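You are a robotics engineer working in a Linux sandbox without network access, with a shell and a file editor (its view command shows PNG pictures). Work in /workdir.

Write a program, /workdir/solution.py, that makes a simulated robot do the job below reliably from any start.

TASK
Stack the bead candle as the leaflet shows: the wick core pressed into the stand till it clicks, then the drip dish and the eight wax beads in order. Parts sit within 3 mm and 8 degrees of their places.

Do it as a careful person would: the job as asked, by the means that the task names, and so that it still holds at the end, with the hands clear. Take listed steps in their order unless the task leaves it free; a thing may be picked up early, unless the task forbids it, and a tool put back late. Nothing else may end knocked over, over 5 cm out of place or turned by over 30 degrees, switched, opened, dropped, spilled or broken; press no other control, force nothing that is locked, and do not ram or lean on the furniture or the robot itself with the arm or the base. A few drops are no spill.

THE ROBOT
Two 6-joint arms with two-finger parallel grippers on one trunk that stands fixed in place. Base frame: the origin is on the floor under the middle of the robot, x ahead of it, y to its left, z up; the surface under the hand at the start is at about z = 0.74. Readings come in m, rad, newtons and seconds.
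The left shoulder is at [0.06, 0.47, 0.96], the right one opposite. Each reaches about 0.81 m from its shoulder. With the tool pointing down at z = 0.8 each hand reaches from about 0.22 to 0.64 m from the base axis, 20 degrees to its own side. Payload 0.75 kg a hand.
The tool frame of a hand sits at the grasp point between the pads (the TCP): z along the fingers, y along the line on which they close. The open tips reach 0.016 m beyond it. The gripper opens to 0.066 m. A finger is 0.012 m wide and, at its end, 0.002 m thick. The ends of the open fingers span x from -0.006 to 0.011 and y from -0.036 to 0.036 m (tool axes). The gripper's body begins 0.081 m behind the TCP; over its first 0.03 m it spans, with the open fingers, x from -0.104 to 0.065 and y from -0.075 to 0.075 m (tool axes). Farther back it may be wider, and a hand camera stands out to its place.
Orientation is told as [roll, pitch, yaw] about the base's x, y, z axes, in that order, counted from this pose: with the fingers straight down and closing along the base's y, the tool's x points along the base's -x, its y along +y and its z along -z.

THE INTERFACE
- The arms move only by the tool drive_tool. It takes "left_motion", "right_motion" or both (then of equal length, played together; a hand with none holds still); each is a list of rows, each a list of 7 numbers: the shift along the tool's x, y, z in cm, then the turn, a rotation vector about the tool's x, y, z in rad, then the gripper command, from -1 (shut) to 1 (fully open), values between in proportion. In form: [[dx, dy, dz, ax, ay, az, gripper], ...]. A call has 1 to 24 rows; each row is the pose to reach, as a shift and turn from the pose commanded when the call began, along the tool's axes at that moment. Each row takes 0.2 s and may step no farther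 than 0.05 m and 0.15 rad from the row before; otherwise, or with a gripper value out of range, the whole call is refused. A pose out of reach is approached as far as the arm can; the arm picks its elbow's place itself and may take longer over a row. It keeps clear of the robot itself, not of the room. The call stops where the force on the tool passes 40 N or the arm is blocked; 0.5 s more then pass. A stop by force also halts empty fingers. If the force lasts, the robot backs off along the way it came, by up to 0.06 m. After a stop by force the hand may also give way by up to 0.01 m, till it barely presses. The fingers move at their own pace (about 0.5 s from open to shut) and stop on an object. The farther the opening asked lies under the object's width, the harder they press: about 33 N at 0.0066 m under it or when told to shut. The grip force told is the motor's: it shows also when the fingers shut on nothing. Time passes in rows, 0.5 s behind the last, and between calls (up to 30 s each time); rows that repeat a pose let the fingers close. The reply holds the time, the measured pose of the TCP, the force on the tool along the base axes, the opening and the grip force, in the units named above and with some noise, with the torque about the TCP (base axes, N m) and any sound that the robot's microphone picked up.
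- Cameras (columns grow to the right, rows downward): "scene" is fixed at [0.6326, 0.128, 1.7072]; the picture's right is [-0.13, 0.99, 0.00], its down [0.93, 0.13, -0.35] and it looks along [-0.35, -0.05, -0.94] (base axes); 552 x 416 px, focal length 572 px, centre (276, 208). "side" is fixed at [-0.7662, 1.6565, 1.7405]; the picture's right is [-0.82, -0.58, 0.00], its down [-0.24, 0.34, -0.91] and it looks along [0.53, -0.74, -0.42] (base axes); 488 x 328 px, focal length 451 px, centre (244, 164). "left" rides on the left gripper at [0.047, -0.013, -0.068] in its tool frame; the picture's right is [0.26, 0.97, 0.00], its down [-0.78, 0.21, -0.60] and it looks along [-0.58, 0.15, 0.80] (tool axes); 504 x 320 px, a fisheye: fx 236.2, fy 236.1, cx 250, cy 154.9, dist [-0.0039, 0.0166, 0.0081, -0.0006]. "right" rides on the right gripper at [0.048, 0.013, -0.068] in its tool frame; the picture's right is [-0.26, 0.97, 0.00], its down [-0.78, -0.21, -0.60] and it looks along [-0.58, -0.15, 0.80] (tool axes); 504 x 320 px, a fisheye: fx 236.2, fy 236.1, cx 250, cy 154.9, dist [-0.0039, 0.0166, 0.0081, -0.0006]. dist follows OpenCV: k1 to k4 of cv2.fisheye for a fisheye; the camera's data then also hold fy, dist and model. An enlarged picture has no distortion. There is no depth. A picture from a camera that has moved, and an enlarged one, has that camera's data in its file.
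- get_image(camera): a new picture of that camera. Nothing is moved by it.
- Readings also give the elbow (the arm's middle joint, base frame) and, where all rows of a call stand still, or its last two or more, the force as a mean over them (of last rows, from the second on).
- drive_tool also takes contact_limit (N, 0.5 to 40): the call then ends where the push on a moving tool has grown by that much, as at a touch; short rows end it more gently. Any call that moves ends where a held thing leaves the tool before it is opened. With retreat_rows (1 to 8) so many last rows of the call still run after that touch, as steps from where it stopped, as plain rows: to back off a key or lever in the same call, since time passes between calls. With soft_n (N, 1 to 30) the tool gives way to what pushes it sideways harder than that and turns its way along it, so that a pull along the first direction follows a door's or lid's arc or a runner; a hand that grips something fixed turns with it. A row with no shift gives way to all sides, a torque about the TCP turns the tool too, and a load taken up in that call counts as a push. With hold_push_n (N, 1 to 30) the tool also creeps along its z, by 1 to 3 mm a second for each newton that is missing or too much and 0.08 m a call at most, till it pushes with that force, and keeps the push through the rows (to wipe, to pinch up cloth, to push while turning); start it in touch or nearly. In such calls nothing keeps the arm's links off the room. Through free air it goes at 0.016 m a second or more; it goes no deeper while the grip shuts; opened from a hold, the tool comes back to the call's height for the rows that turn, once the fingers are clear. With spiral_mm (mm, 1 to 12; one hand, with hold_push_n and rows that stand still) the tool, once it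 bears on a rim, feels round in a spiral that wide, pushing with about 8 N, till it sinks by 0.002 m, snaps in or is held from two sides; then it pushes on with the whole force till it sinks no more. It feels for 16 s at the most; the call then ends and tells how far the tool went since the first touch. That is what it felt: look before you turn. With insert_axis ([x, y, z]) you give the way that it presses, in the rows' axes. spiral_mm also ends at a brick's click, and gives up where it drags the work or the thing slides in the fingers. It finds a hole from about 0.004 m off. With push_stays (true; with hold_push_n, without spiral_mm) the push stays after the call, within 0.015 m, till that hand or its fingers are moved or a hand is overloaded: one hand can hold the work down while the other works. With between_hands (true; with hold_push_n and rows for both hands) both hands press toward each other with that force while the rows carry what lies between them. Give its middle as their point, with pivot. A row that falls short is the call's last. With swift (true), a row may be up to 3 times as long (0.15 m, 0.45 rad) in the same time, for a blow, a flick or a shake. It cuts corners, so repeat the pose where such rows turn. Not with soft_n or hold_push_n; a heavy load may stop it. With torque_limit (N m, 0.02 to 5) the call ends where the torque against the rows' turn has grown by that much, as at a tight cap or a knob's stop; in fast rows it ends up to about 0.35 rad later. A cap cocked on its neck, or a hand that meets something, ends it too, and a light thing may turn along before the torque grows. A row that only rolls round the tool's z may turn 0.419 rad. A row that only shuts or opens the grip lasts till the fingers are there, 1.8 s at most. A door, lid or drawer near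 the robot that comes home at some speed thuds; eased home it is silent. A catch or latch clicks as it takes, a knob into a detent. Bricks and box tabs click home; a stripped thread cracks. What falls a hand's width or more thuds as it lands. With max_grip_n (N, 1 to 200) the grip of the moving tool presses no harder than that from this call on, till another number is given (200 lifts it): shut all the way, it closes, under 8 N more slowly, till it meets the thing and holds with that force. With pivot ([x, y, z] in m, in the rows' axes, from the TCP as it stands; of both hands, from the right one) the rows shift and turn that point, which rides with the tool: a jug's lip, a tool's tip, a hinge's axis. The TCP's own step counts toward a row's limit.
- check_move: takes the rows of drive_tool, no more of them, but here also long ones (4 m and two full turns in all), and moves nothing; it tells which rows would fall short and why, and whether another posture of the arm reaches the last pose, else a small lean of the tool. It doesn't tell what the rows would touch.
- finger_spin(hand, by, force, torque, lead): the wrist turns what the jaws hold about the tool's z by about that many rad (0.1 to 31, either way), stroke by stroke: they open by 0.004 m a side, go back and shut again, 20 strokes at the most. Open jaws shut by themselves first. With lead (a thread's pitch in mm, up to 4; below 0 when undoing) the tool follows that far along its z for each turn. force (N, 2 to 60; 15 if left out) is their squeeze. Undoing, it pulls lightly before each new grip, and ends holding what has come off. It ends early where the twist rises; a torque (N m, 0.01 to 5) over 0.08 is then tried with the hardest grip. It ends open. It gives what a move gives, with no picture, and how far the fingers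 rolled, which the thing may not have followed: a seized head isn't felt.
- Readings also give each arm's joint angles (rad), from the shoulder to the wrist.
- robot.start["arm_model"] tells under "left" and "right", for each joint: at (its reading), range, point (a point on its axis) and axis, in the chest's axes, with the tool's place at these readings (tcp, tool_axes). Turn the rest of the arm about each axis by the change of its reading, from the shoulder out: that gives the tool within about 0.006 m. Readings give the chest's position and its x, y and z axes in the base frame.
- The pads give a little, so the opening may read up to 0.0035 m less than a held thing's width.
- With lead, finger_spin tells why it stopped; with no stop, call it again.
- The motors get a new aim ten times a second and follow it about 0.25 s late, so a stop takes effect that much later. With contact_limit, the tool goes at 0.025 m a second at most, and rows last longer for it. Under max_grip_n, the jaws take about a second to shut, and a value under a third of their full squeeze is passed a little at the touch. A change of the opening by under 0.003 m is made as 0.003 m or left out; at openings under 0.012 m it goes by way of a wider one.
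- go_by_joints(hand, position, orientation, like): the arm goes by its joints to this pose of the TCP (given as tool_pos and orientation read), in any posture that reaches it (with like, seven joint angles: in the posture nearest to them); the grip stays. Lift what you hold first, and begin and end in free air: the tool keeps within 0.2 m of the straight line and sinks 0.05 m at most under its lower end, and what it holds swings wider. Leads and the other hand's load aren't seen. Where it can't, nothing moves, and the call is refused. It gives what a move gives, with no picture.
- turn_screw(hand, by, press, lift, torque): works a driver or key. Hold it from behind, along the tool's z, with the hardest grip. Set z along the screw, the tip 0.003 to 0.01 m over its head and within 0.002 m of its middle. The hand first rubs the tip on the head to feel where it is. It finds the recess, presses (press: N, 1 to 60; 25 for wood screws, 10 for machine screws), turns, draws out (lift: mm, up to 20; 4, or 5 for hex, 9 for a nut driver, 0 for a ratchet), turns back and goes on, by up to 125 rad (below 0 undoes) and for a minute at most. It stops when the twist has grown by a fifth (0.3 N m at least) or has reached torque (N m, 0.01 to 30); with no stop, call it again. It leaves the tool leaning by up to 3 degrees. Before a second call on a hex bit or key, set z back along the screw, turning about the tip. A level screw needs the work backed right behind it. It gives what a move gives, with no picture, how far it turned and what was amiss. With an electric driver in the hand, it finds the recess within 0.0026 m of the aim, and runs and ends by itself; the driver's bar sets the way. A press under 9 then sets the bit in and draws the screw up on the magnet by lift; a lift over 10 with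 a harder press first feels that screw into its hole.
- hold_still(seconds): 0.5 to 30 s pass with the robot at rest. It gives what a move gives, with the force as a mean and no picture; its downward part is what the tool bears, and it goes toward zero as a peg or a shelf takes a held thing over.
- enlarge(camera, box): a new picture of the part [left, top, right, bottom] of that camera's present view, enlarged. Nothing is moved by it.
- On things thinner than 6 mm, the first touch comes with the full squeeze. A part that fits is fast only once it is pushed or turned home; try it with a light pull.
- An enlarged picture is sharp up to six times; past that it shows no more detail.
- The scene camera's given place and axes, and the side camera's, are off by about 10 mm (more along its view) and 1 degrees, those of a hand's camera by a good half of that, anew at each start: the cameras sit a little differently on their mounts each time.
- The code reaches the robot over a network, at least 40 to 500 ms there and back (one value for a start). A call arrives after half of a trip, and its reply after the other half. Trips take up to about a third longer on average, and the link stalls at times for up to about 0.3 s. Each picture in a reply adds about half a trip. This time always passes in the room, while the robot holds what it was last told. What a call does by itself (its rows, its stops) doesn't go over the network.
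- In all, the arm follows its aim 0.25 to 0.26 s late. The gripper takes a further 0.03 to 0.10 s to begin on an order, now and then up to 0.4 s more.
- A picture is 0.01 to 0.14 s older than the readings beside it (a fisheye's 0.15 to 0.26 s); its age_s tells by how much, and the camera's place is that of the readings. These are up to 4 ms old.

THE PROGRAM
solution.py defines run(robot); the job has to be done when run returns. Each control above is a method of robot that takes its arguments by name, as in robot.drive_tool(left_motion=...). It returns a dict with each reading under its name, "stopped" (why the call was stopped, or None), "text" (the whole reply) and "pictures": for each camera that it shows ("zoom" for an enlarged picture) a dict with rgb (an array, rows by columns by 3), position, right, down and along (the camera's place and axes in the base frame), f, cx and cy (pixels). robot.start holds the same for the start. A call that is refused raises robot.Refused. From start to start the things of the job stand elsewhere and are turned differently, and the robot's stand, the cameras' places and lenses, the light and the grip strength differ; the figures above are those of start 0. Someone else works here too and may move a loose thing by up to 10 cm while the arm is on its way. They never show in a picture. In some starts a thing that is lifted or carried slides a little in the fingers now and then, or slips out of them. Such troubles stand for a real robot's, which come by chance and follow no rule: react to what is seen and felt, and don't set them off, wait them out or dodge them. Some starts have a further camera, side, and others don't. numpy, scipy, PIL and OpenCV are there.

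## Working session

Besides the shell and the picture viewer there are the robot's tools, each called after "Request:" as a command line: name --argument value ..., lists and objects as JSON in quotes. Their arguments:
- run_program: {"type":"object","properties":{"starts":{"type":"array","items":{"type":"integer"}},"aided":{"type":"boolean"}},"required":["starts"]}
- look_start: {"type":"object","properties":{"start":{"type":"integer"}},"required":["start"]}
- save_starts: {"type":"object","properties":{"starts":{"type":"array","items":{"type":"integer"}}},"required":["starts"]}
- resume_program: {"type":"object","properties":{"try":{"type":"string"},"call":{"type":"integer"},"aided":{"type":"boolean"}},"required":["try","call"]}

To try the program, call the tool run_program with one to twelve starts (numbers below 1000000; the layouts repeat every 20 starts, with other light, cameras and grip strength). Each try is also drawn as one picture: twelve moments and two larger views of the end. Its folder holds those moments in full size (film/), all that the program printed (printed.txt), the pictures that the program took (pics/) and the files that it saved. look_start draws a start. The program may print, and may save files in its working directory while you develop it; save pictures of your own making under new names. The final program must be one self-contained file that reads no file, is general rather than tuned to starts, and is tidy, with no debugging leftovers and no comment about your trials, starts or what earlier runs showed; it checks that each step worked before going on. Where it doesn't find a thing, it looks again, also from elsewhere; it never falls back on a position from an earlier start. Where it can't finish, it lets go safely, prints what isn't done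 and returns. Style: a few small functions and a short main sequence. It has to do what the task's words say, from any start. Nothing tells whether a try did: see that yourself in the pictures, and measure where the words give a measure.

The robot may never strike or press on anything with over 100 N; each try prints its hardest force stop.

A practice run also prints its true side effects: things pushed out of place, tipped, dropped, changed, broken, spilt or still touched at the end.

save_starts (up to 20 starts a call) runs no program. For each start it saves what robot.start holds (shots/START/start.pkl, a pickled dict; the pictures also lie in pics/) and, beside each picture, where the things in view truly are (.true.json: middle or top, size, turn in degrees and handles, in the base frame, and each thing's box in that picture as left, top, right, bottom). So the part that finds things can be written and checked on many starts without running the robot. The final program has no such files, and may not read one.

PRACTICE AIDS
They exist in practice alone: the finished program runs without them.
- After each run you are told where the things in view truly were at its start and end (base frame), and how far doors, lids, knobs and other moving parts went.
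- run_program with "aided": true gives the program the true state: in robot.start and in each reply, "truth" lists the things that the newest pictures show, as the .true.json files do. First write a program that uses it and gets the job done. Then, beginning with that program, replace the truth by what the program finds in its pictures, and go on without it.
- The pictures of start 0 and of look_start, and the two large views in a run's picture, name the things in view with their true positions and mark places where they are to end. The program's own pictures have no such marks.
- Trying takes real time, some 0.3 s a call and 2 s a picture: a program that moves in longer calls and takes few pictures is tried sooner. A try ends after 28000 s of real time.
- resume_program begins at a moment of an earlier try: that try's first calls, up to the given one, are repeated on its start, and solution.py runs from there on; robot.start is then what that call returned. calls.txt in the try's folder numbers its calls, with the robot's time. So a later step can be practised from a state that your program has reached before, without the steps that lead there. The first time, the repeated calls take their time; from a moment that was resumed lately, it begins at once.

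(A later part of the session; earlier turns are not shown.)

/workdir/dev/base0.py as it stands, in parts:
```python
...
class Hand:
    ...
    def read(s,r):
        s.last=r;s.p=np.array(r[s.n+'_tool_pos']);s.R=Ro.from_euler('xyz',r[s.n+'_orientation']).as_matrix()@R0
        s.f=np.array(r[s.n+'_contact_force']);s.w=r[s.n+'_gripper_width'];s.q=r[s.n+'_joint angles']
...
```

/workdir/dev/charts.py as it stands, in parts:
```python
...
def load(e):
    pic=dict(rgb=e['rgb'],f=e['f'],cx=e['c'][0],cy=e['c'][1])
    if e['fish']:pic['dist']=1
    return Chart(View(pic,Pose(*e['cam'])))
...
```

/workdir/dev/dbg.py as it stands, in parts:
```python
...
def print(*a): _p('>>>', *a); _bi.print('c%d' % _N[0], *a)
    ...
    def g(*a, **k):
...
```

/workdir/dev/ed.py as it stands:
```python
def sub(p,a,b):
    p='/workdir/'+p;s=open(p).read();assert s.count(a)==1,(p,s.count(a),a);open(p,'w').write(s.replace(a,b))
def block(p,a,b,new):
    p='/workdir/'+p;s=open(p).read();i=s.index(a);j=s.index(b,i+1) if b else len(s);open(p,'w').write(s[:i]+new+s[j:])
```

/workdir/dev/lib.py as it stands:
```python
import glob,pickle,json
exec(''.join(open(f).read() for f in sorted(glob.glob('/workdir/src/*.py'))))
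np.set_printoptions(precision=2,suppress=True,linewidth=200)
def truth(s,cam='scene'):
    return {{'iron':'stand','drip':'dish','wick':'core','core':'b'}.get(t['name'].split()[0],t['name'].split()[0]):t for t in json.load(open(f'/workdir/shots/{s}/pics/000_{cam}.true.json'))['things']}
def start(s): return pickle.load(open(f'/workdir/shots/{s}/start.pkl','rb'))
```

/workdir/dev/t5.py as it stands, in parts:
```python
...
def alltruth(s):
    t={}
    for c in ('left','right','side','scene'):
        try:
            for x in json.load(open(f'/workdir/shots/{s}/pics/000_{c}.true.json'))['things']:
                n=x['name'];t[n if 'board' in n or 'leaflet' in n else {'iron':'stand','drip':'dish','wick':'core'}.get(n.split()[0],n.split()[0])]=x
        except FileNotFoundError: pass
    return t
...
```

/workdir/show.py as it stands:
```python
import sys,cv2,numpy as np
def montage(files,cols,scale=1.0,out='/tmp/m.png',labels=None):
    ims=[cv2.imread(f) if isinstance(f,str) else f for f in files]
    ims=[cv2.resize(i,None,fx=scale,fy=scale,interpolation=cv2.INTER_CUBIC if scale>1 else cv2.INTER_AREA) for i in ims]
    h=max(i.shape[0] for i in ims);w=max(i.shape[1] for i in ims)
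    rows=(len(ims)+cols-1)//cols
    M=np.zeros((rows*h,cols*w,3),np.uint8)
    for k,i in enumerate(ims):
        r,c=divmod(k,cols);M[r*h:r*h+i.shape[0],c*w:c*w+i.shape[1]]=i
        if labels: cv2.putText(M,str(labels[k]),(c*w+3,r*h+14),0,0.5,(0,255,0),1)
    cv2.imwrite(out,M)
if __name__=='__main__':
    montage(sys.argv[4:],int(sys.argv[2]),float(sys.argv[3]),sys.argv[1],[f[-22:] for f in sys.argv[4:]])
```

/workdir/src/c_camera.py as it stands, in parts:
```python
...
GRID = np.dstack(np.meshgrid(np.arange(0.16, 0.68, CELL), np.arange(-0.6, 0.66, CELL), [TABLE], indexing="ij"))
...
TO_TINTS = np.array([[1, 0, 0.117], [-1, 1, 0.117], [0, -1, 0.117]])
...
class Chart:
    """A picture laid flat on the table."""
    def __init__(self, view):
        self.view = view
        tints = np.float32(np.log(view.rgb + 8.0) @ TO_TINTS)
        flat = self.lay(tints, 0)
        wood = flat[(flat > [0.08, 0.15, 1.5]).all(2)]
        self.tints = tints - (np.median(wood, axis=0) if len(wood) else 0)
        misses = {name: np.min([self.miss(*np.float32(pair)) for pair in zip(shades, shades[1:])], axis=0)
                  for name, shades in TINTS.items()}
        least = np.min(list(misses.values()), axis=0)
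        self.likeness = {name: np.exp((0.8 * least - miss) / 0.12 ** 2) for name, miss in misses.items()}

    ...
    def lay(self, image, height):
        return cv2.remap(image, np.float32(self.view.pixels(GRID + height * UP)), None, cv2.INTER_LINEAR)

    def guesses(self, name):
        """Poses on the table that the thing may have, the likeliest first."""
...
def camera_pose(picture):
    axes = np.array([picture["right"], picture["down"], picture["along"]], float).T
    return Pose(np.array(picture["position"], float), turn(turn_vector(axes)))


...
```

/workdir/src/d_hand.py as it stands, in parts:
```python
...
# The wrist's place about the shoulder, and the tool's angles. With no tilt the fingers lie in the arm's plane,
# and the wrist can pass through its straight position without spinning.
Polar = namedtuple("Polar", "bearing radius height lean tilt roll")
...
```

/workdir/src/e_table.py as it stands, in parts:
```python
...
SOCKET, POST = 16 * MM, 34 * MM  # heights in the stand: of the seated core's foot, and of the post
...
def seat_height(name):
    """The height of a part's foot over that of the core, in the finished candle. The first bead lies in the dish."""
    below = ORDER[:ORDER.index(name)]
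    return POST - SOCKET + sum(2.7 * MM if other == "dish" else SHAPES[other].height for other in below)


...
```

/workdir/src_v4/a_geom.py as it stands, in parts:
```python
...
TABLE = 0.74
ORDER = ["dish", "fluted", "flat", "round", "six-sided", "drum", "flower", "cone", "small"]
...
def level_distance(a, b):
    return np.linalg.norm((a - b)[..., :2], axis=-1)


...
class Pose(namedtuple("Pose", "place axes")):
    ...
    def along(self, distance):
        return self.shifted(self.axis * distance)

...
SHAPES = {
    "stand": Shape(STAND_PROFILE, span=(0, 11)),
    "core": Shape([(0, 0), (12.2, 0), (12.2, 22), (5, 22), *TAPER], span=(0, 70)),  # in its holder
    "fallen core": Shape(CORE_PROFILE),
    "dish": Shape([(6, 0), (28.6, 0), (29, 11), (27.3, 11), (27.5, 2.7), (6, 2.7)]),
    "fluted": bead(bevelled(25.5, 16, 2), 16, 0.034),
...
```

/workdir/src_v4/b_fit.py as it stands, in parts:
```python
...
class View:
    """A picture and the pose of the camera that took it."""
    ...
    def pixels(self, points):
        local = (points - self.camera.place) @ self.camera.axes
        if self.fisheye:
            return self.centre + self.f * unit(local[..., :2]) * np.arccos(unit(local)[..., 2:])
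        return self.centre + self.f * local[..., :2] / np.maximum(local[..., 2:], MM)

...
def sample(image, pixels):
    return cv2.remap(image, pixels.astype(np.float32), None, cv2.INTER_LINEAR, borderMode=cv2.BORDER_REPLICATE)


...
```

Request:
save_starts --starts '[160,161,162,163,164,165,166,167,168,169,170,171,172,173,174,175,176,177,178,179]'

```text
shots/160: start.pkl, pics/000_scene.true.json, pics/000_right.true.json, pics/000_left.true.json, pics/000_side.true.json
shots/161: start.pkl, pics/000_scene.true.json, pics/000_right.true.json, pics/000_left.true.json, pics/000_side.true.json
shots/162: start.pkl, pics/000_scene.true.json, pics/000_right.true.json, pics/000_left.true.json, pics/000_side.true.json
shots/163: start.pkl, pics/000_scene.true.json, pics/000_right.true.json, pics/000_left.true.json, pics/000_side.true.json
shots/164: start.pkl, pics/000_scene.true.json, pics/000_right.true.json, pics/000_left.true.json, pics/000_side.true.json
shots/165: start.pkl, pics/000_scene.true.json, pics/000_right.true.json, pics/000_left.true.json, pics/000_side.true.json
shots/166: start.pkl, pics/000_scene.true.json, pics/000_right.true.json, pics/000_left.true.json, pics/000_side.true.json
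shots/167: start.pkl, pics/000_scene.true.json, pics/000_right.true.json, pics/000_left.true.json, pics/000_side.true.json
shots/168: start.pkl, pics/000_scene.true.json, pics/000_right.true.json, pics/000_left.true.json, pics/000_side.true.json
shots/169: start.pkl, pics/000_scene.true.json, pics/000_right.true.json, pics/000_left.true.json, pics/000_side.true.json
shots/170: start.pkl, pics/000_scene.true.json, pics/000_right.true.json, pics/000_left.true.json, pics/000_side.true.json
shots/171: start.pkl, pics/000_scene.true.json, pics/000_right.true.json, pics/000_left.true.json, pics/000_side.true.json
shots/172: start.pkl, pics/000_scene.true.json, pics/000_right.true.json, pics/000_left.true.json, pics/000_side.true.json
shots/173: start.pkl, pics/000_scene.true.json, pics/000_right.true.json, pics/000_left.true.json, pics/000_side.true.json
shots/174: start.pkl, pics/000_scene.true.json, pics/000_right.true.json, pics/000_left.true.json, pics/000_side.true.json
shots/175: start.pkl, pics/000_scene.true.json, pics/000_right.true.json, pics/000_left.true.json, pics/000_side.true.json
shots/176: start.pkl, pics/000_scene.true.json, pics/000_right.true.json, pics/000_left.true.json, pics/000_side.true.json
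shots/177: start.pkl, pics/000_scene.true.json, pics/000_right.true.json, pics/000_left.true.json, pics/000_side.true.json
shots/178: start.pkl, pics/000_scene.true.json, pics/000_right.true.json, pics/000_left.true.json, pics/000_side.true.json
shots/179: start.pkl, pics/000_scene.true.json, pics/000_right.true.json, pics/000_left.true.json, pics/000_side.true.json
```

Request:
save_starts --starts '[180,181,182,183,64,185,186,187,88,189,190,191,192,193,194,195,196,197,198,199]'

```text
shots/180: start.pkl, pics/000_scene.true.json, pics/000_right.true.json, pics/000_left.true.json, pics/000_side.true.json
shots/181: start.pkl, pics/000_scene.true.json, pics/000_right.true.json, pics/000_left.true.json, pics/000_side.true.json
shots/182: start.pkl, pics/000_scene.true.json, pics/000_right.true.json, pics/000_left.true.json, pics/000_side.true.json
shots/183: start.pkl, pics/000_scene.true.json, pics/000_right.true.json, pics/000_left.true.json, pics/000_side.true.json
shots/64: start.pkl, pics/000_scene.true.json, pics/000_right.true.json, pics/000_left.true.json, pics/000_side.true.json
shots/185: start.pkl, pics/000_scene.true.json, pics/000_right.true.json, pics/000_left.true.json, pics/000_side.true.json
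shots/186: start.pkl, pics/000_scene.true.json, pics/000_right.true.json, pics/000_left.true.json, pics/000_side.true.json
shots/187: start.pkl, pics/000_scene.true.json, pics/000_right.true.json, pics/000_left.true.json, pics/000_side.true.json
shots/88: start.pkl, pics/000_scene.true.json, pics/000_right.true.json, pics/000_left.true.json, pics/000_side.true.json
shots/189: start.pkl, pics/000_scene.true.json, pics/000_right.true.json, pics/000_left.true.json, pics/000_side.true.json
shots/190: start.pkl, pics/000_scene.true.json, pics/000_right.true.json, pics/000_left.true.json, pics/000_side.true.json
shots/191: start.pkl, pics/000_scene.true.json, pics/000_right.true.json, pics/000_left.true.json, pics/000_side.true.json
shots/192: start.pkl, pics/000_scene.true.json, pics/000_right.true.json, pics/000_left.true.json, pics/000_side.true.json
shots/193: start.pkl, pics/000_scene.true.json, pics/000_right.true.json, pics/000_left.true.json, pics/000_side.true.json
shots/194: start.pkl, pics/000_scene.true.json, pics/000_right.true.json, pics/000_left.true.json, pics/000_side.true.json
shots/195: start.pkl, pics/000_scene.true.json, pics/000_right.true.json, pics/000_left.true.json, pics/000_side.true.json
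shots/196: start.pkl, pics/000_scene.true.json, pics/000_right.true.json, pics/000_left.true.json, pics/000_side.true.json
shots/197: start.pkl, pics/000_scene.true.json, pics/000_right.true.json, pics/000_left.true.json, pics/000_side.true.json
shots/198: start.pkl, pics/000_scene.true.json, pics/000_right.true.json, pics/000_left.true.json, pics/000_side.true.json
shots/199: start.pkl, pics/000_scene.true.json, pics/000_right.true.json, pics/000_left.true.json, pics/000_side.true.json
```

```bash
cd /workdir && cat > dev/t14.py <<'EOF'
import sys,os;sys.path[:0]=['dev','.']
from lib import *
from t5 import alltruth
def views():
    for s in sorted(map(int,os.listdir('shots'))):
        st=start(s);t=alltruth(s)
        for c in ('scene','left','right'):
            p=st['pictures'][c];yield f'{s}{c[0]}',View(p,camera_pose(p)),t
    for r in sorted(glob.glob('runs/01[4-9]*/charts.pkl')):
        C=[c for c in pickle.load(open(r,'rb')) if c['fish']][:8]
        for c in C: yield r[5:-11]+'c%d'%c['call'],View(dict(rgb=c['rgb'],f=c['f'],cx=c['c'][0],cy=c['c'][1],dist=1),Pose(*c['cam'])),c['truth']
if __name__=='__main__':
    D=[]
    for tag,v,t in views():
        tints=np.float32(np.log(v.rgb+8.)@TO_TINTS);flat=cv2.remap(tints,np.float32(v.pixels(GRID)),None,cv2.INTER_LINEAR)
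        d=level_distance(GRID,np.array(t['stand']['centre']));w=flat[(d>.065)&(d<.1)&(abs(GRID[...,1]-t['stand']['centre'][1])<.05)&(flat[...,2]>1.5)]
        D.append((tag,v.fisheye,flat[::3,::3].copy(),np.median(w,0) if len(w)>300 else None))
    pickle.dump(D,open('/tmp/D.pkl','wb'))
EOF
python3 dev/t14.py; cat > /tmp/w.py <<'EOF'
import sys,os;sys.path[:0]=['dev','.']
from lib import *
D=pickle.load(open('/tmp/D.pkl','rb'));G=GRID[::3,::3]
for f in (0,1):
    W=np.array([w for _,fi,_,w in D if w is not None and fi==f]);print(len(W));print(np.percentile(W,[0,1,5,50,95,99,100],axis=0).T)
def old(flat):
    wood=flat[(flat>[.08,.15,1.5]).all(2)];return np.median(wood,0) if len(wood) else np.zeros(3)
def mid(flat):
    w=flat[(abs(G-[.4,.1,0])<[.12,.4,9]).all(2)&(flat[...,2]>1.5)];return np.median(w,0) if len(w) else np.zeros(3)
def upper(flat):
    w=flat[(abs(G-[.4,.1,0])<[.12,.4,9]).all(2)&(flat[...,2]>1.5)];w=w[w[:,2]>=np.percentile(w[:,2],30)];return np.median(w,0) if len(w) else np.zeros(3)
for e in (old,mid,upper):
  for f in (0,1):
    E=sorted([(round(float(np.linalg.norm(e(fl)-w)),2),tag) for tag,fi,fl,w in D if w is not None and fi==f])[::-1]
    print(e.__name__,f,np.median([e(fl)-old(fl) for tag,fi,fl,w in D if fi==f],0),np.median([x[0] for x in E]),E[:6])
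EOF
python3 /tmp/w.py
```

```text
140
[[-0.09  0.01  0.04  0.14  0.18  0.2   0.22]
 [ 0.02  0.04  0.09  0.23  0.29  0.31  0.33]
 [ 1.67  1.68  1.7   1.82  1.86  1.87  1.88]]
371
[[0.06 0.08 0.12 0.16 0.2  0.23 0.36]
 [0.21 0.22 0.24 0.28 0.32 0.34 0.36]
 [1.64 1.73 1.75 1.81 1.86 1.88 1.91]]
old 0 [0. 0. 0.] 0.08 [(0.44, '88s'), (0.32, '149s'), (0.32, '115s'), (0.32, '106s'), (0.31, '163s'), (0.31, '162s')]
old 1 [0. 0. 0.] 0.05 [(0.17, '25l'), (0.11, '64r'), (0.11, '164r'), (0.1, '20l'), (0.1, '187r'), (0.1, '159l')]
mid 0 [ 0.   -0.   -0.03] 0.095 [(0.29, '149s'), (0.28, '28s'), (0.28, '115s'), (0.27, '163s'), (0.27, '106s'), (0.26, '162s')]
mid 1 [ 0.01  0.   -0.02] 0.07 [(0.17, '177l'), (0.16, '22r'), (0.15, '199r'), (0.15, '194l'), (0.15, '119r'), (0.15, '104l')]
upper 0 [-0.01 -0.02  0.01] 0.06 [(0.31, '149s'), (0.31, '115s'), (0.31, '106s'), (0.29, '28s'), (0.28, '163s'), (0.28, '162s')]
upper 1 [-0.   -0.01  0.01] 0.04 [(0.13, '22r'), (0.12, '103r'), (0.1, '194l'), (0.1, '179r'), (0.1, '138r'), (0.09, '37l')]
```

```bash
cd /workdir && cat > dev/t15.py <<'EOF'
import sys,os;sys.path[:0]=['dev','.']
from lib import *
from collections import Counter
from multiprocessing import Pool
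cv2.setNumThreads(1)
def one(s):
    p=start(s)['pictures']['scene'];v=View(p,camera_pose(p));c=Chart(v);t=truth(s);out=[]
    for n in ['stand','core']+ORDER:
        if n not in t: continue
        ctr=np.array(t[n]['centre']);a=np.arange(0,6.28,.2);pts=ctr+(SHAPES[n].radius+.008)*np.c_[np.cos(a),np.sin(a),0*a]
        if n=='core': pts=np.vstack([pts+[0,0,h] for h in (-.07,0,.07)])
        px=v.pixels(pts)
        if (px<0).any() or (px>v.size).any(): out.append((s,n,'out'));continue
        tt=sample(c.tints,px[None])[0]
        if (tt[:,2]<-.25).mean()>.08: out.append((s,n,'hid'));continue
        P=np.array([g.place for g in c.guesses(n)]);d=level_distance(P,ctr) if len(P) else [1];i=int(np.argmin(d))
        out.append((s,n,str(i) if d[i]<.035 else 'miss'))
    return out
if __name__=='__main__':
    R=sum(Pool(2).map(one,sorted(map(int,os.listdir('shots')))),[])
    for n in ['stand','core']+ORDER: print(n,sorted(Counter(k for _,m,k in R if m==n).items()),[(s,k) for s,m,k in R if m==n and k in('miss','2','3')])
EOF
time python3 dev/t15.py; cat > /tmp/e.py <<'EOF'
import sys; sys.path.insert(0,'/workdir/dev')
from ed import *
sub('src/c_camera.py','''        flat = self.lay(tints, 0)
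        wood = flat[(flat > [0.08, 0.15, 1.5]).all(2)]
        self.tints = tints - (np.median(wood, axis=0) if len(wood) else 0)
''','''        middle = self.lay(tints, 0)[(abs(GRID - [0.4, 0.1, TABLE]) < [0.12, 0.4, 1]).all(2)]
        wood = middle[middle[:, 2] > np.percentile(middle[:, 2], 90) - 0.1]
        self.tints = tints - np.median(wood, axis=0)
''')
EOF
python3 /tmp/e.py; python3 dev/t15.py; cat >> /tmp/w.py <<'EOF'
def new(flat):
    w=flat[(abs(G-[.4,.1,0])<[.12,.4,9]).all(2)];w=w[w[:,2]>np.percentile(w[:,2],90)-.1];return np.median(w,0)
for f in (0,1):
    E=sorted([(round(float(np.linalg.norm(new(fl)-old(fl))),2),tag) for tag,fi,fl,w in D if fi==f])[::-1]
    print(f,np.median([new(fl)-old(fl) for tag,fi,fl,w in D if fi==f],0),E[:8])
EOF
python3 /tmp/w.py | tail -2
```

```text
stand [('0', 19), ('1', 1), ('hid', 119), ('miss', 1)] [(51, 'miss')]
core [('0', 116), ('1', 1), ('hid', 13), ('miss', 10)] [(23, 'miss'), (88, 'miss'), (104, 'miss'), (114, 'miss'), (134, 'miss'), (146, 'miss'), (161, 'miss'), (163, 'miss'), (165, 'miss'), (197, 'miss')]
dish [('0', 111), ('hid', 24), ('miss', 5)] [(88, 'miss'), (114, 'miss'), (134, 'miss'), (163, 'miss'), (165, 'miss')]
fluted [('0', 110), ('hid', 27), ('miss', 3)] [(134, 'miss'), (163, 'miss'), (197, 'miss')]
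flat [('0', 110), ('3', 1), ('hid', 23), ('miss', 6)] [(105, 'miss'), (128, 'miss'), (134, 'miss'), (160, '3'), (161, 'miss'), (165, 'miss'), (197, 'miss')]
round [('0', 109), ('hid', 26), ('miss', 5)] [(33, 'miss'), (88, 'miss'), (114, 'miss'), (134, 'miss'), (163, 'miss')]
six-sided [('0', 126), ('hid', 7), ('miss', 7)] [(88, 'miss'), (105, 'miss'), (134, 'miss'), (161, 'miss'), (163, 'miss'), (193, 'miss'), (197, 'miss')]
drum [('0', 70), ('hid', 65), ('miss', 5)] [(88, 'miss'), (114, 'miss'), (128, 'miss'), (134, 'miss'), (165, 'miss')]
flower [('0', 114), ('hid', 18), ('miss', 8)] [(105, 'miss'), (114, 'miss'), (115, 'miss'), (134, 'miss'), (163, 'miss'), (165, 'miss'), (191, 'miss'), (197, 'miss')]
cone [('0', 128), ('hid', 8), ('miss', 4)] [(88, 'miss'), (128, 'miss'), (163, 'miss'), (165, 'miss')]
small [('0', 110), ('1', 1), ('hid', 20), ('miss', 9)] [(105, 'miss'), (114, 'miss'), (128, 'miss'), (134, 'miss'), (152, 'miss'), (161, 'miss'), (163, 'miss'), (165, 'miss'), (197, 'miss')]
stand [('0', 17), ('hid', 122), ('miss', 1)] [(51, 'miss')]
core [('0', 108), ('1', 4), ('hid', 19), ('miss', 9)] [(23, 'miss'), (104, 'miss'), (114, 'miss'), (134, 'miss'), (146, 'miss'), (161, 'miss'), (163, 'miss'), (165, 'miss'), (197, 'miss')]
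dish [('0', 105), ('hid', 33), ('miss', 2)] [(114, 'miss'), (165, 'miss')]
fluted [('0', 108), ('hid', 29), ('miss', 3)] [(134, 'miss'), (163, 'miss'), (197, 'miss')]
flat [('0', 110), ('2', 1), ('hid', 23), ('miss', 6)] [(105, 'miss'), (128, 'miss'), (134, 'miss'), (160, '2'), (161, 'miss'), (165, 'miss'), (197, 'miss')]
round [('0', 106), ('hid', 30), ('miss', 4)] [(33, 'miss'), (114, 'miss'), (134, 'miss'), (163, 'miss')]
six-sided [('0', 125), ('hid', 9), ('miss', 6)] [(105, 'miss'), (134, 'miss'), (161, 'miss'), (163, 'miss'), (193, 'miss'), (197, 'miss')]
drum [('0', 61), ('hid', 75), ('miss', 4)] [(114, 'miss'), (128, 'miss'), (134, 'miss'), (165, 'miss')]
flower [('0', 113), ('hid', 19), ('miss', 8)] [(105, 'miss'), (114, 'miss'), (115, 'miss'), (134, 'miss'), (163, 'miss'), (165, 'miss'), (191, 'miss'), (197, 'miss')]
cone [('0', 126), ('hid', 12), ('miss', 2)] [(128, 'miss'), (165, 'miss')]
small [('0', 107), ('hid', 24), ('miss', 9)] [(105, 'miss'), (114, 'miss'), (128, 'miss'), (134, 'miss'), (152, 'miss'), (161, 'miss'), (163, 'miss'), (165, 'miss'), (197, 'miss')]
0 [-0.01 -0.03  0.02] [(0.42, '88s'), (0.08, '180s'), (0.07, '28s'), (0.07, '20s'), (0.07, '195s'), (0.07, '160s'), (0.07, '131s'), (0.07, '130s')]
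1 [-0.   -0.01  0.01] [(0.13, '25l'), (0.09, '35r'), (0.09, '22r'), (0.09, '199r'), (0.09, '194l'), (0.09, '103r'), (0.08, '179r'), (0.07, '187r')]
real	0m42.745s
user	1m18.637s
sys	0m2.039s
```

```bash
cd /workdir && cat > dev/t16.py <<'EOF'
import sys,os;sys.path[:0]=['dev','.']
from lib import *
from show import montage
ims=[]
for s in map(int,sys.argv[1:]):
    p=start(s)['pictures']['scene'];v=View(p,camera_pose(p));c=Chart(v);t=truth(s);im=v.rgb[:,:,::-1].copy();o=[]
    for n in ['stand','core']+ORDER:
        if n not in t: continue
        ctr=np.array(t[n]['centre']);cv2.drawMarker(im,tuple(int(x) for x in v.pixels(ctr)),(0,0,255),0,7)
        g=c.guesses(n);o.append(np.round((g[0].place-ctr)[:2]*1000).astype(int).tolist() if g else None)
    print(s,v.camera.place,o);ims.append(im)
montage(ims,3,1,labels=sys.argv[1:])
EOF
python3 dev/t16.py 114 134 163 165 197 161 105 128 104
```

```text
114 [0.57 0.36 1.71] [[7, 37], [12, 42], [8, 36], [4, 34], [3, 34], [12, 41], [1, 34], [9, 36], [3, 35], [9, 34], [4, 35]]
134 [ 0.54 -0.11  1.72] [[-7, -45], [-12, -44], [-8, -44], [-8, -42], [-9, -42], [-14, -47], [-5, -48], [-9, -42], [-7, -43], [-9, -46], [-6, -43]]
163 [0.05 0.4  2.02] [[30, -16], [38, -16], [38, -20], [32, -19], [27, -19], [41, -20], [27, -23], [37, -22], [30, -21], [38, -23], [33, -20]]
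165 [0.22 0.09 2.12] [[-14, -42], [-6, -40], [-11, -41], [-24, -47], [-17, -46], [-10, -39], [-5, -26], [-11, -40], [-14, -44], [-13, -39], [-95, -438]]
197 [0.49 0.41 2.05] [[36, -43], [41, -49], [43, -58], [35, -44], [31, -44], [38, -56], [28, -43], [40, -53], [29, -40], [44, -50], [31, -40]]
161 [0.57 0.16 1.77] [[3, 31], [1, 36], [0, 30], [1, 34], [5, 36], [0, 29], [3, 37], [0, 29], [5, 32], [3, 30], [2, 35]]
105 [0.63 0.05 1.72] [[-22, -26], [-24, -16], [-23, -19], [-26, -29], [-23, -38], [-22, -15], [-21, -36], [-25, -18], [-22, -30], [-25, -21], [-25, -30]]
128 [ 0.34 -0.15  1.75] [[33, -14], [28, -16], [31, -13], [38, -10], [39, -6], [27, -18], [36, -5], [33, -16], [35, -7], [33, -18], [35, -9]]
104 [-0.13  0.01  1.48] [[11, 21], [110, -26], [16, 24], [20, 26], [18, 22], [23, 22], [16, 25], [23, 25], [12, 22], [19, 23], [16, 23]]
```

View /tmp/m.png

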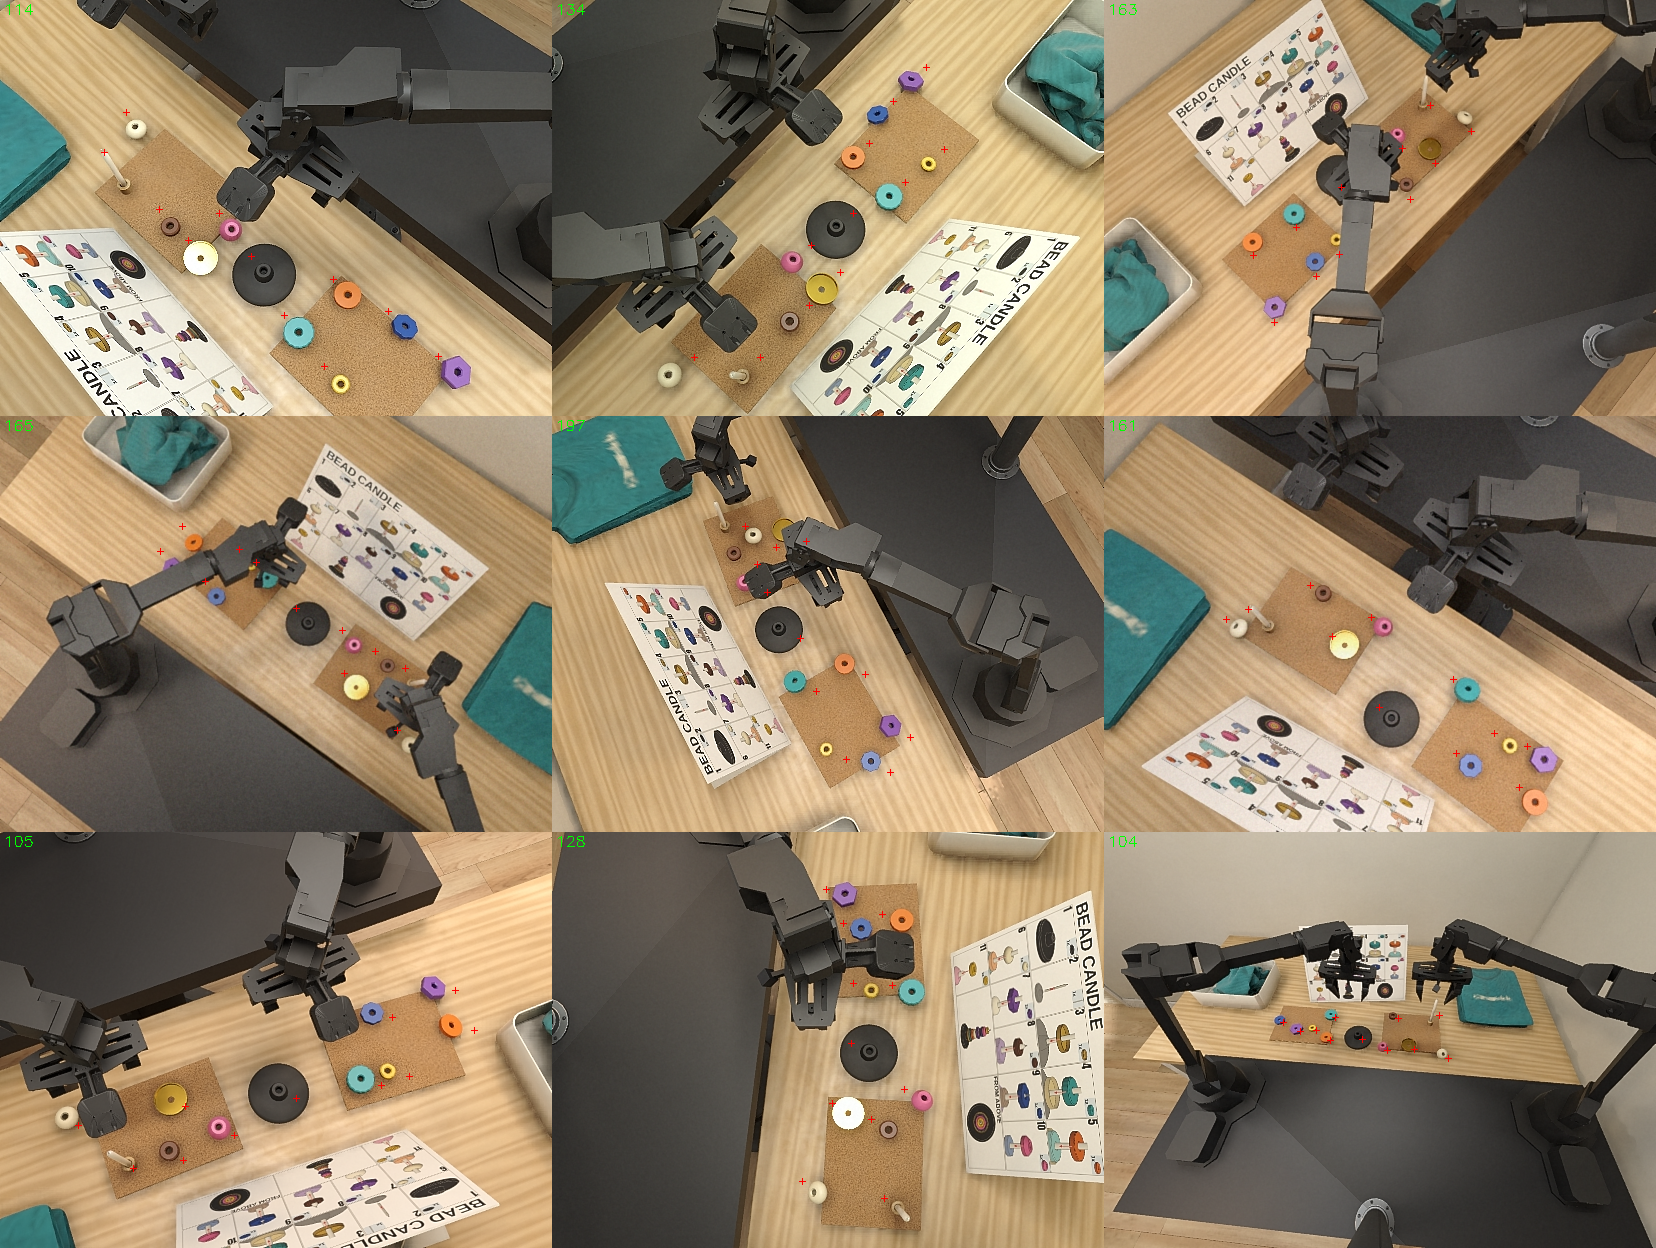

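```bash
cd /workdir && cat > dev/t15.py <<'EOF'
import sys,os;sys.path[:0]=['dev','.']
from lib import *
from collections import Counter
from multiprocessing import Pool
cv2.setNumThreads(1)
def one(s):
    p=start(s)['pictures']['scene'];v=View(p,camera_pose(p));c=Chart(v);t=truth(s);out=[]
    G={n:np.array([g.place for g in c.guesses(n)]) for n in ['stand','core']+ORDER if n in t}
    off=np.median([G[n][0]-t[n]['centre'] for n in G if len(G[n])],0)*[1,1,0]
    for n,P in G.items():
        ctr=t[n]['centre']+off;a=np.arange(0,6.28,.2);pts=ctr+(SHAPES[n].radius+.012)*np.c_[np.cos(a),np.sin(a),0*a]
        if n=='core': pts=np.vstack([pts+[0,0,h] for h in (-.07,0,.07)])
        if n=='stand': pts[:,2]=.745
        px=v.pixels(pts)
        d=level_distance(P,ctr) if len(P) else [1];i=int(np.argmin(d))
        k=str(i) if d[i]<.025 else 'miss'
        if k!='0' and ((px<0).any() or (px>v.size).any()): k='out'
        elif k!='0' and (sample(c.tints,px[None])[0][:,2]<-.25).mean()>.08: k='hid'
        out.append((s,n,k))
    return out
if __name__=='__main__':
    R=sum(Pool(2).map(one,sorted(map(int,os.listdir('shots')))),[])
    for n in ['stand','core']+ORDER: print(n,sorted(Counter(k for _,m,k in R if m==n).items()),[(s,k) for s,m,k in R if m==n and k in('miss','1','2','3')])
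EOF
python3 dev/t15.py; python3 - <<'EOF'
import sys,os;sys.path[:0]=['/workdir/dev','/workdir']
from lib import *
for s in sorted(map(int,os.listdir('/workdir/shots'))):
    p=start(s)['pictures']['scene'];d=np.linalg.norm(np.subtract(p['position'],[.4,.05,.74]))
    if p['f']/d<400: print(s,np.round(p['position'],2),round(p['f']/d),p['rgb'].shape,end=' | ')
EOF
```

```text
stand [('0', 125), ('hid', 14), ('miss', 1)] [(149, 'miss')]
core [('0', 131), ('1', 4), ('hid', 3), ('miss', 2)] [(104, 'miss'), (108, '1'), (112, '1'), (133, '1'), (146, 'miss'), (196, '1')]
dish [('0', 140)] []
fluted [('0', 135), ('hid', 5)] []
flat [('0', 134), ('1', 1), ('hid', 5)] [(160, '1')]
round [('0', 136), ('hid', 4)] []
six-sided [('0', 139), ('miss', 1)] [(193, 'miss')]
drum [('0', 140)] []
flower [('0', 138), ('miss', 2)] [(115, 'miss'), (191, 'miss')]
cone [('0', 140)] []
small [('0', 135), ('hid', 4), ('miss', 1)] [(152, 'miss')]
36 [0.4  0.16 1.79] 379 (416, 552, 3) | 104 [-0.13  0.01  1.48] 249 (416, 552, 3) | 108 [-0.12 -0.    1.5 ] 233 (416, 552, 3) | 111 [-0.08  0.21  2.08] 398 (416, 552, 3) | 140 [-0.12  0.02  1.49] 264 (416, 552, 3) | 151 [-0.07 -0.2   2.07] 400 (416, 552, 3) | 171 [-0.22  0.04  2.04] 397 (416, 552, 3) | 192 [-0.14  0.    1.47] 299 (416, 552, 3) | 196 [0.53 0.32 1.74] 395 (416, 552, 3) | 199 [-0.12  0.01  1.49] 249 (416, 552, 3) | 
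```

```bash
cd /workdir && python3 dev/t16.py 149 146 193 115 191 152 160 108 140 | cut -c1-200
```

```text
149 [0.17 0.22 1.7 ] [[-90, -450], [-20, -9], [-18, -12], [-17, -12], [-21, -12], [-18, -12], [-18, -12], [-21, -11], [-18, -13], [-17, -14], [-18, -13]]
146 [0.06 0.05 2.08] [[25, -8], [-279, 823], [1, -21], [-3, -15], [-10, -16], [247, 474], [-7, -18], [0, -22], [4, -5], [2, -19], [-4, -17]]
193 [0.04 0.   2.08] [[-6, 8], [-96, 204], [-5, 8], [29, -751], [5, 10], [-8, 9], None, [-3, 7], [-2, 9], [-4, 9], [4, 14]]
115 [0.15 0.28 1.72] [[-168, -382], [-7, 14], [-1, 11], [6, 5], [4, 4], [-6, 18], [5, 7], [-3, 10], [27, 26], [-3, 6], [5, 6]]
191 [0.37 0.13 1.78] [[100, 46], [4, -10], [3, -14], [0, -10], [-3, -10], [5, -13], [-2, -9], [4, -13], [299, -191], [3, -12], [-2, -8]]
152 [-0.01 -0.03  2.06] [[1, -2], [-7, 5], [3, 0], [-3, -1], [18, 4], [1, 0], [-1, -9], [1, -1], [5, -1], [-1, -2], [-104, -360]]
160 [0.54 0.41 2.05] [[-5, -10], [-8, -22], [-8, -15], [-5, -8], [61, -190], [-14, -26], [-5, -3], [-9, -21], [-8, -8], [-6, -17], [-5, -7]]
108 [-0.12 -0.    1.5 ] [[1, 4], [130, 26], [3, 3], [14, 8], [11, 10], [5, 2], [8, 11], [11, 2], [7, 7], [5, 2], [9, 5]]
140 [-0.12  0.02  1.49] [[-7, -1], [86, -19], [-2, 7], [5, -4], [5, -8], [0, 8], [9, -5], [-3, 7], [4, -4], [-6, 1], [6, -5]]
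```

View /tmp/m.png

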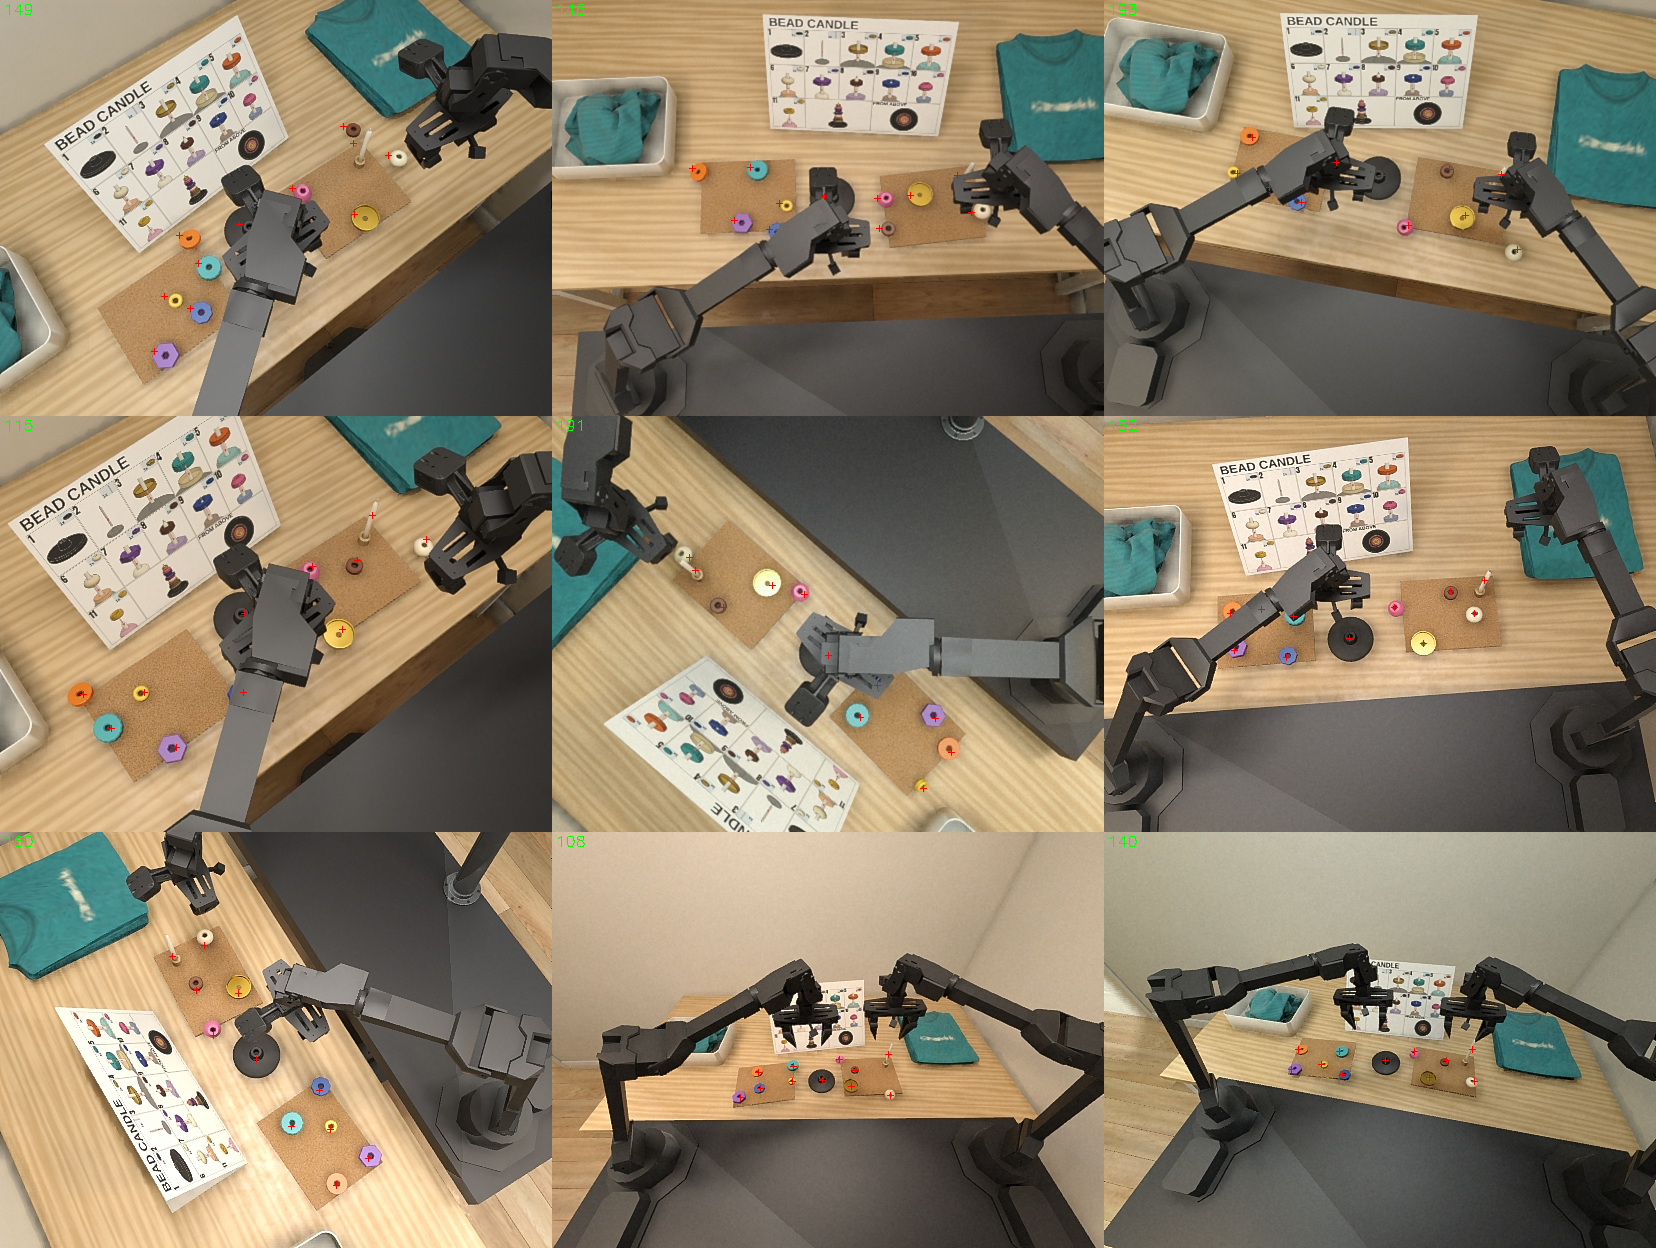

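```bash
cd /workdir && python3 - <<'EOF'
import sys,os;sys.path[:0]=['dev','.']
from lib import *
from show import montage
ims=[]
for s in (104,108,140,192,199):
    p=start(s)['pictures']['scene'];v=View(p,camera_pose(p));c=Chart(v);t=truth(s);ctr=np.array(t['core']['centre']);u=v.pixels(ctr).astype(int)
    print(s,[np.round((g.place-ctr)[:2]*1000) for g in c.guesses('core')])
    cr=lambda im:cv2.resize(im[u[1]-40:u[1]+40,u[0]-35:u[0]+35],None,fx=4,fy=4,interpolation=0)
    ims.append(np.vstack([cr(v.rgb[:,:,::-1]),cr(np.uint8(np.dstack([c.likeness['core']]*3)*255))]))
montage(ims,5,1)
from collections import defaultdict
R=defaultdict(list)
for r in sorted(glob.glob('runs/019*')):
    L=pickle.load(open(r+'/log.pkl','rb'));T=open(r+'/trace.txt').read().split('\n')
    for i,l in enumerate(T):
        if l.startswith('INSP'):
            E=[]
            for k in T[i+1:]:
                if k.startswith('=='):break
                if k.startswith('  #'):E.append(L[int(k.split()[0][1:])])
            n=l.split()[1];E={e['name']:e for e in E}
            if 'CORE_TIP' not in E or 'stand' not in E: print(r,n,list(E));continue
            tip=Pose(*E['CORE_TIP']['pose']);st=Pose(*E['stand']['pose']).along(SOCKET)
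            R['tip'].append((E['CORE_TIP']['m'],0,0));R['stand'].append((E['stand']['m'],np.linalg.norm(tip.place-st.place)*1000,0))
            for m in ORDER:
                if m in E: R[m,m==n].append((E[m]['m'],*[np.linalg.norm(E[m]['pose'][0]-c.along(seat_height(m)).place)*1000 for c in (st,tip)]))
for k,v in R.items():
    v=np.array(v);print(k,len(v),'m',np.percentile(v[:,0],[0,50,100]),'d stand',np.percentile(v[:,1],[0,50,100]).round(1),'d tip',np.percentile(v[:,2],[0,50,100]).round(1))
EOF
```

```text
104 [array([110., -26.]), array([238., 114.]), array([120.,  62.]), array([-160.,  332.])]
108 [array([130.,  26.]), array([-8.,  6.]), array([-140.,  326.]), array([202., -44.])]
140 [array([ 86., -19.]), array([-20.,  15.]), array([-128.,  337.]), array([-118.,  241.])]
192 [array([-6.,  6.]), array([-72.,  42.]), array([202., -10.]), array([ 46., 548.])]
199 [array([8., 6.]), array([-132.,  332.]), array([-120.,  236.]), array([ 64., 136.])]
tip 110 m [0.25 0.57 0.66] d stand [0. 0. 0.] d tip [0. 0. 0.]
stand 110 m [0.57 0.65 0.73] d stand [ 0.2  1.2 30.7] d tip [0. 0. 0.]
('dish', False) 11 m [0.12 0.15 0.18] d stand [11.7 14.8 18.4] d tip [11.8 14.4 20.1]
('dish', True) 11 m [0.56 0.59 0.62] d stand [2.2 2.6 3.8] d tip [0.6 3.4 4.4]
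('fluted', False) 11 m [0.21 0.22 0.28] d stand [ 5.4 11.6 23.9] d tip [ 5.9 11.9 21. ]
('fluted', True) 11 m [0.45 0.53 0.56] d stand [0.4 1.7 2.9] d tip [0.6 1.8 5.4]
('flat', False) 11 m [0.21 0.24 0.27] d stand [14.9 16.1 25.2] d tip [12.8 15.9 27.7]
('flat', True) 11 m [0.45 0.48 0.53] d stand [0.9 1.5 2.2] d tip [0.2 2.1 3.6]
('round', False) 11 m [0.27 0.29 0.36] d stand [11.7 13.4 28.1] d tip [12.3 14.1 24.7]
('round', True) 11 m [0.6  0.63 0.64] d stand [0.3 1.3 2. ] d tip [0.7 1.6 3.1]
('six-sided', False) 11 m [0.15 0.19 0.22] d stand [12.6 15.5 18. ] d tip [12.6 15.9 17.6]
('six-sided', True) 11 m [0.55 0.61 0.69] d stand [0.9 1.3 1.8] d tip [0.5 1.7 3.2]
('drum', False) 11 m [0.13 0.16 0.17] d stand [ 7.7 14.7 18.3] d tip [ 8.7 15.2 18.7]
('drum', True) 11 m [0.54 0.58 0.6 ] d stand [0.2 0.8 1.3] d tip [0.3 0.9 3.9]
('flower', False) 11 m [0.19 0.2  0.24] d stand [ 9.7 12.2 20.8] d tip [10.7 12.1 20.8]
('flower', True) 11 m [0.53 0.57 0.61] d stand [0.5 1.1 2. ] d tip [0.7 3.  4.7]
('cone', False) 11 m [0.16 0.19 0.24] d stand [ 9.2 13.9 19.5] d tip [ 7.1 16.2 22.8]
('cone', True) 11 m [0.47 0.5  0.58] d stand [0.5 1.3 2. ] d tip [0.1 1.3 3.7]
('small', False) 11 m [0.25 0.27 0.31] d stand [5.7 7.1 9.7] d tip [7.4 8.2 9.4]
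('small', True) 11 m [0.58 0.6  0.63] d stand [1.  1.5 2.7] d tip [ 0.7  4.4 30.8]
```

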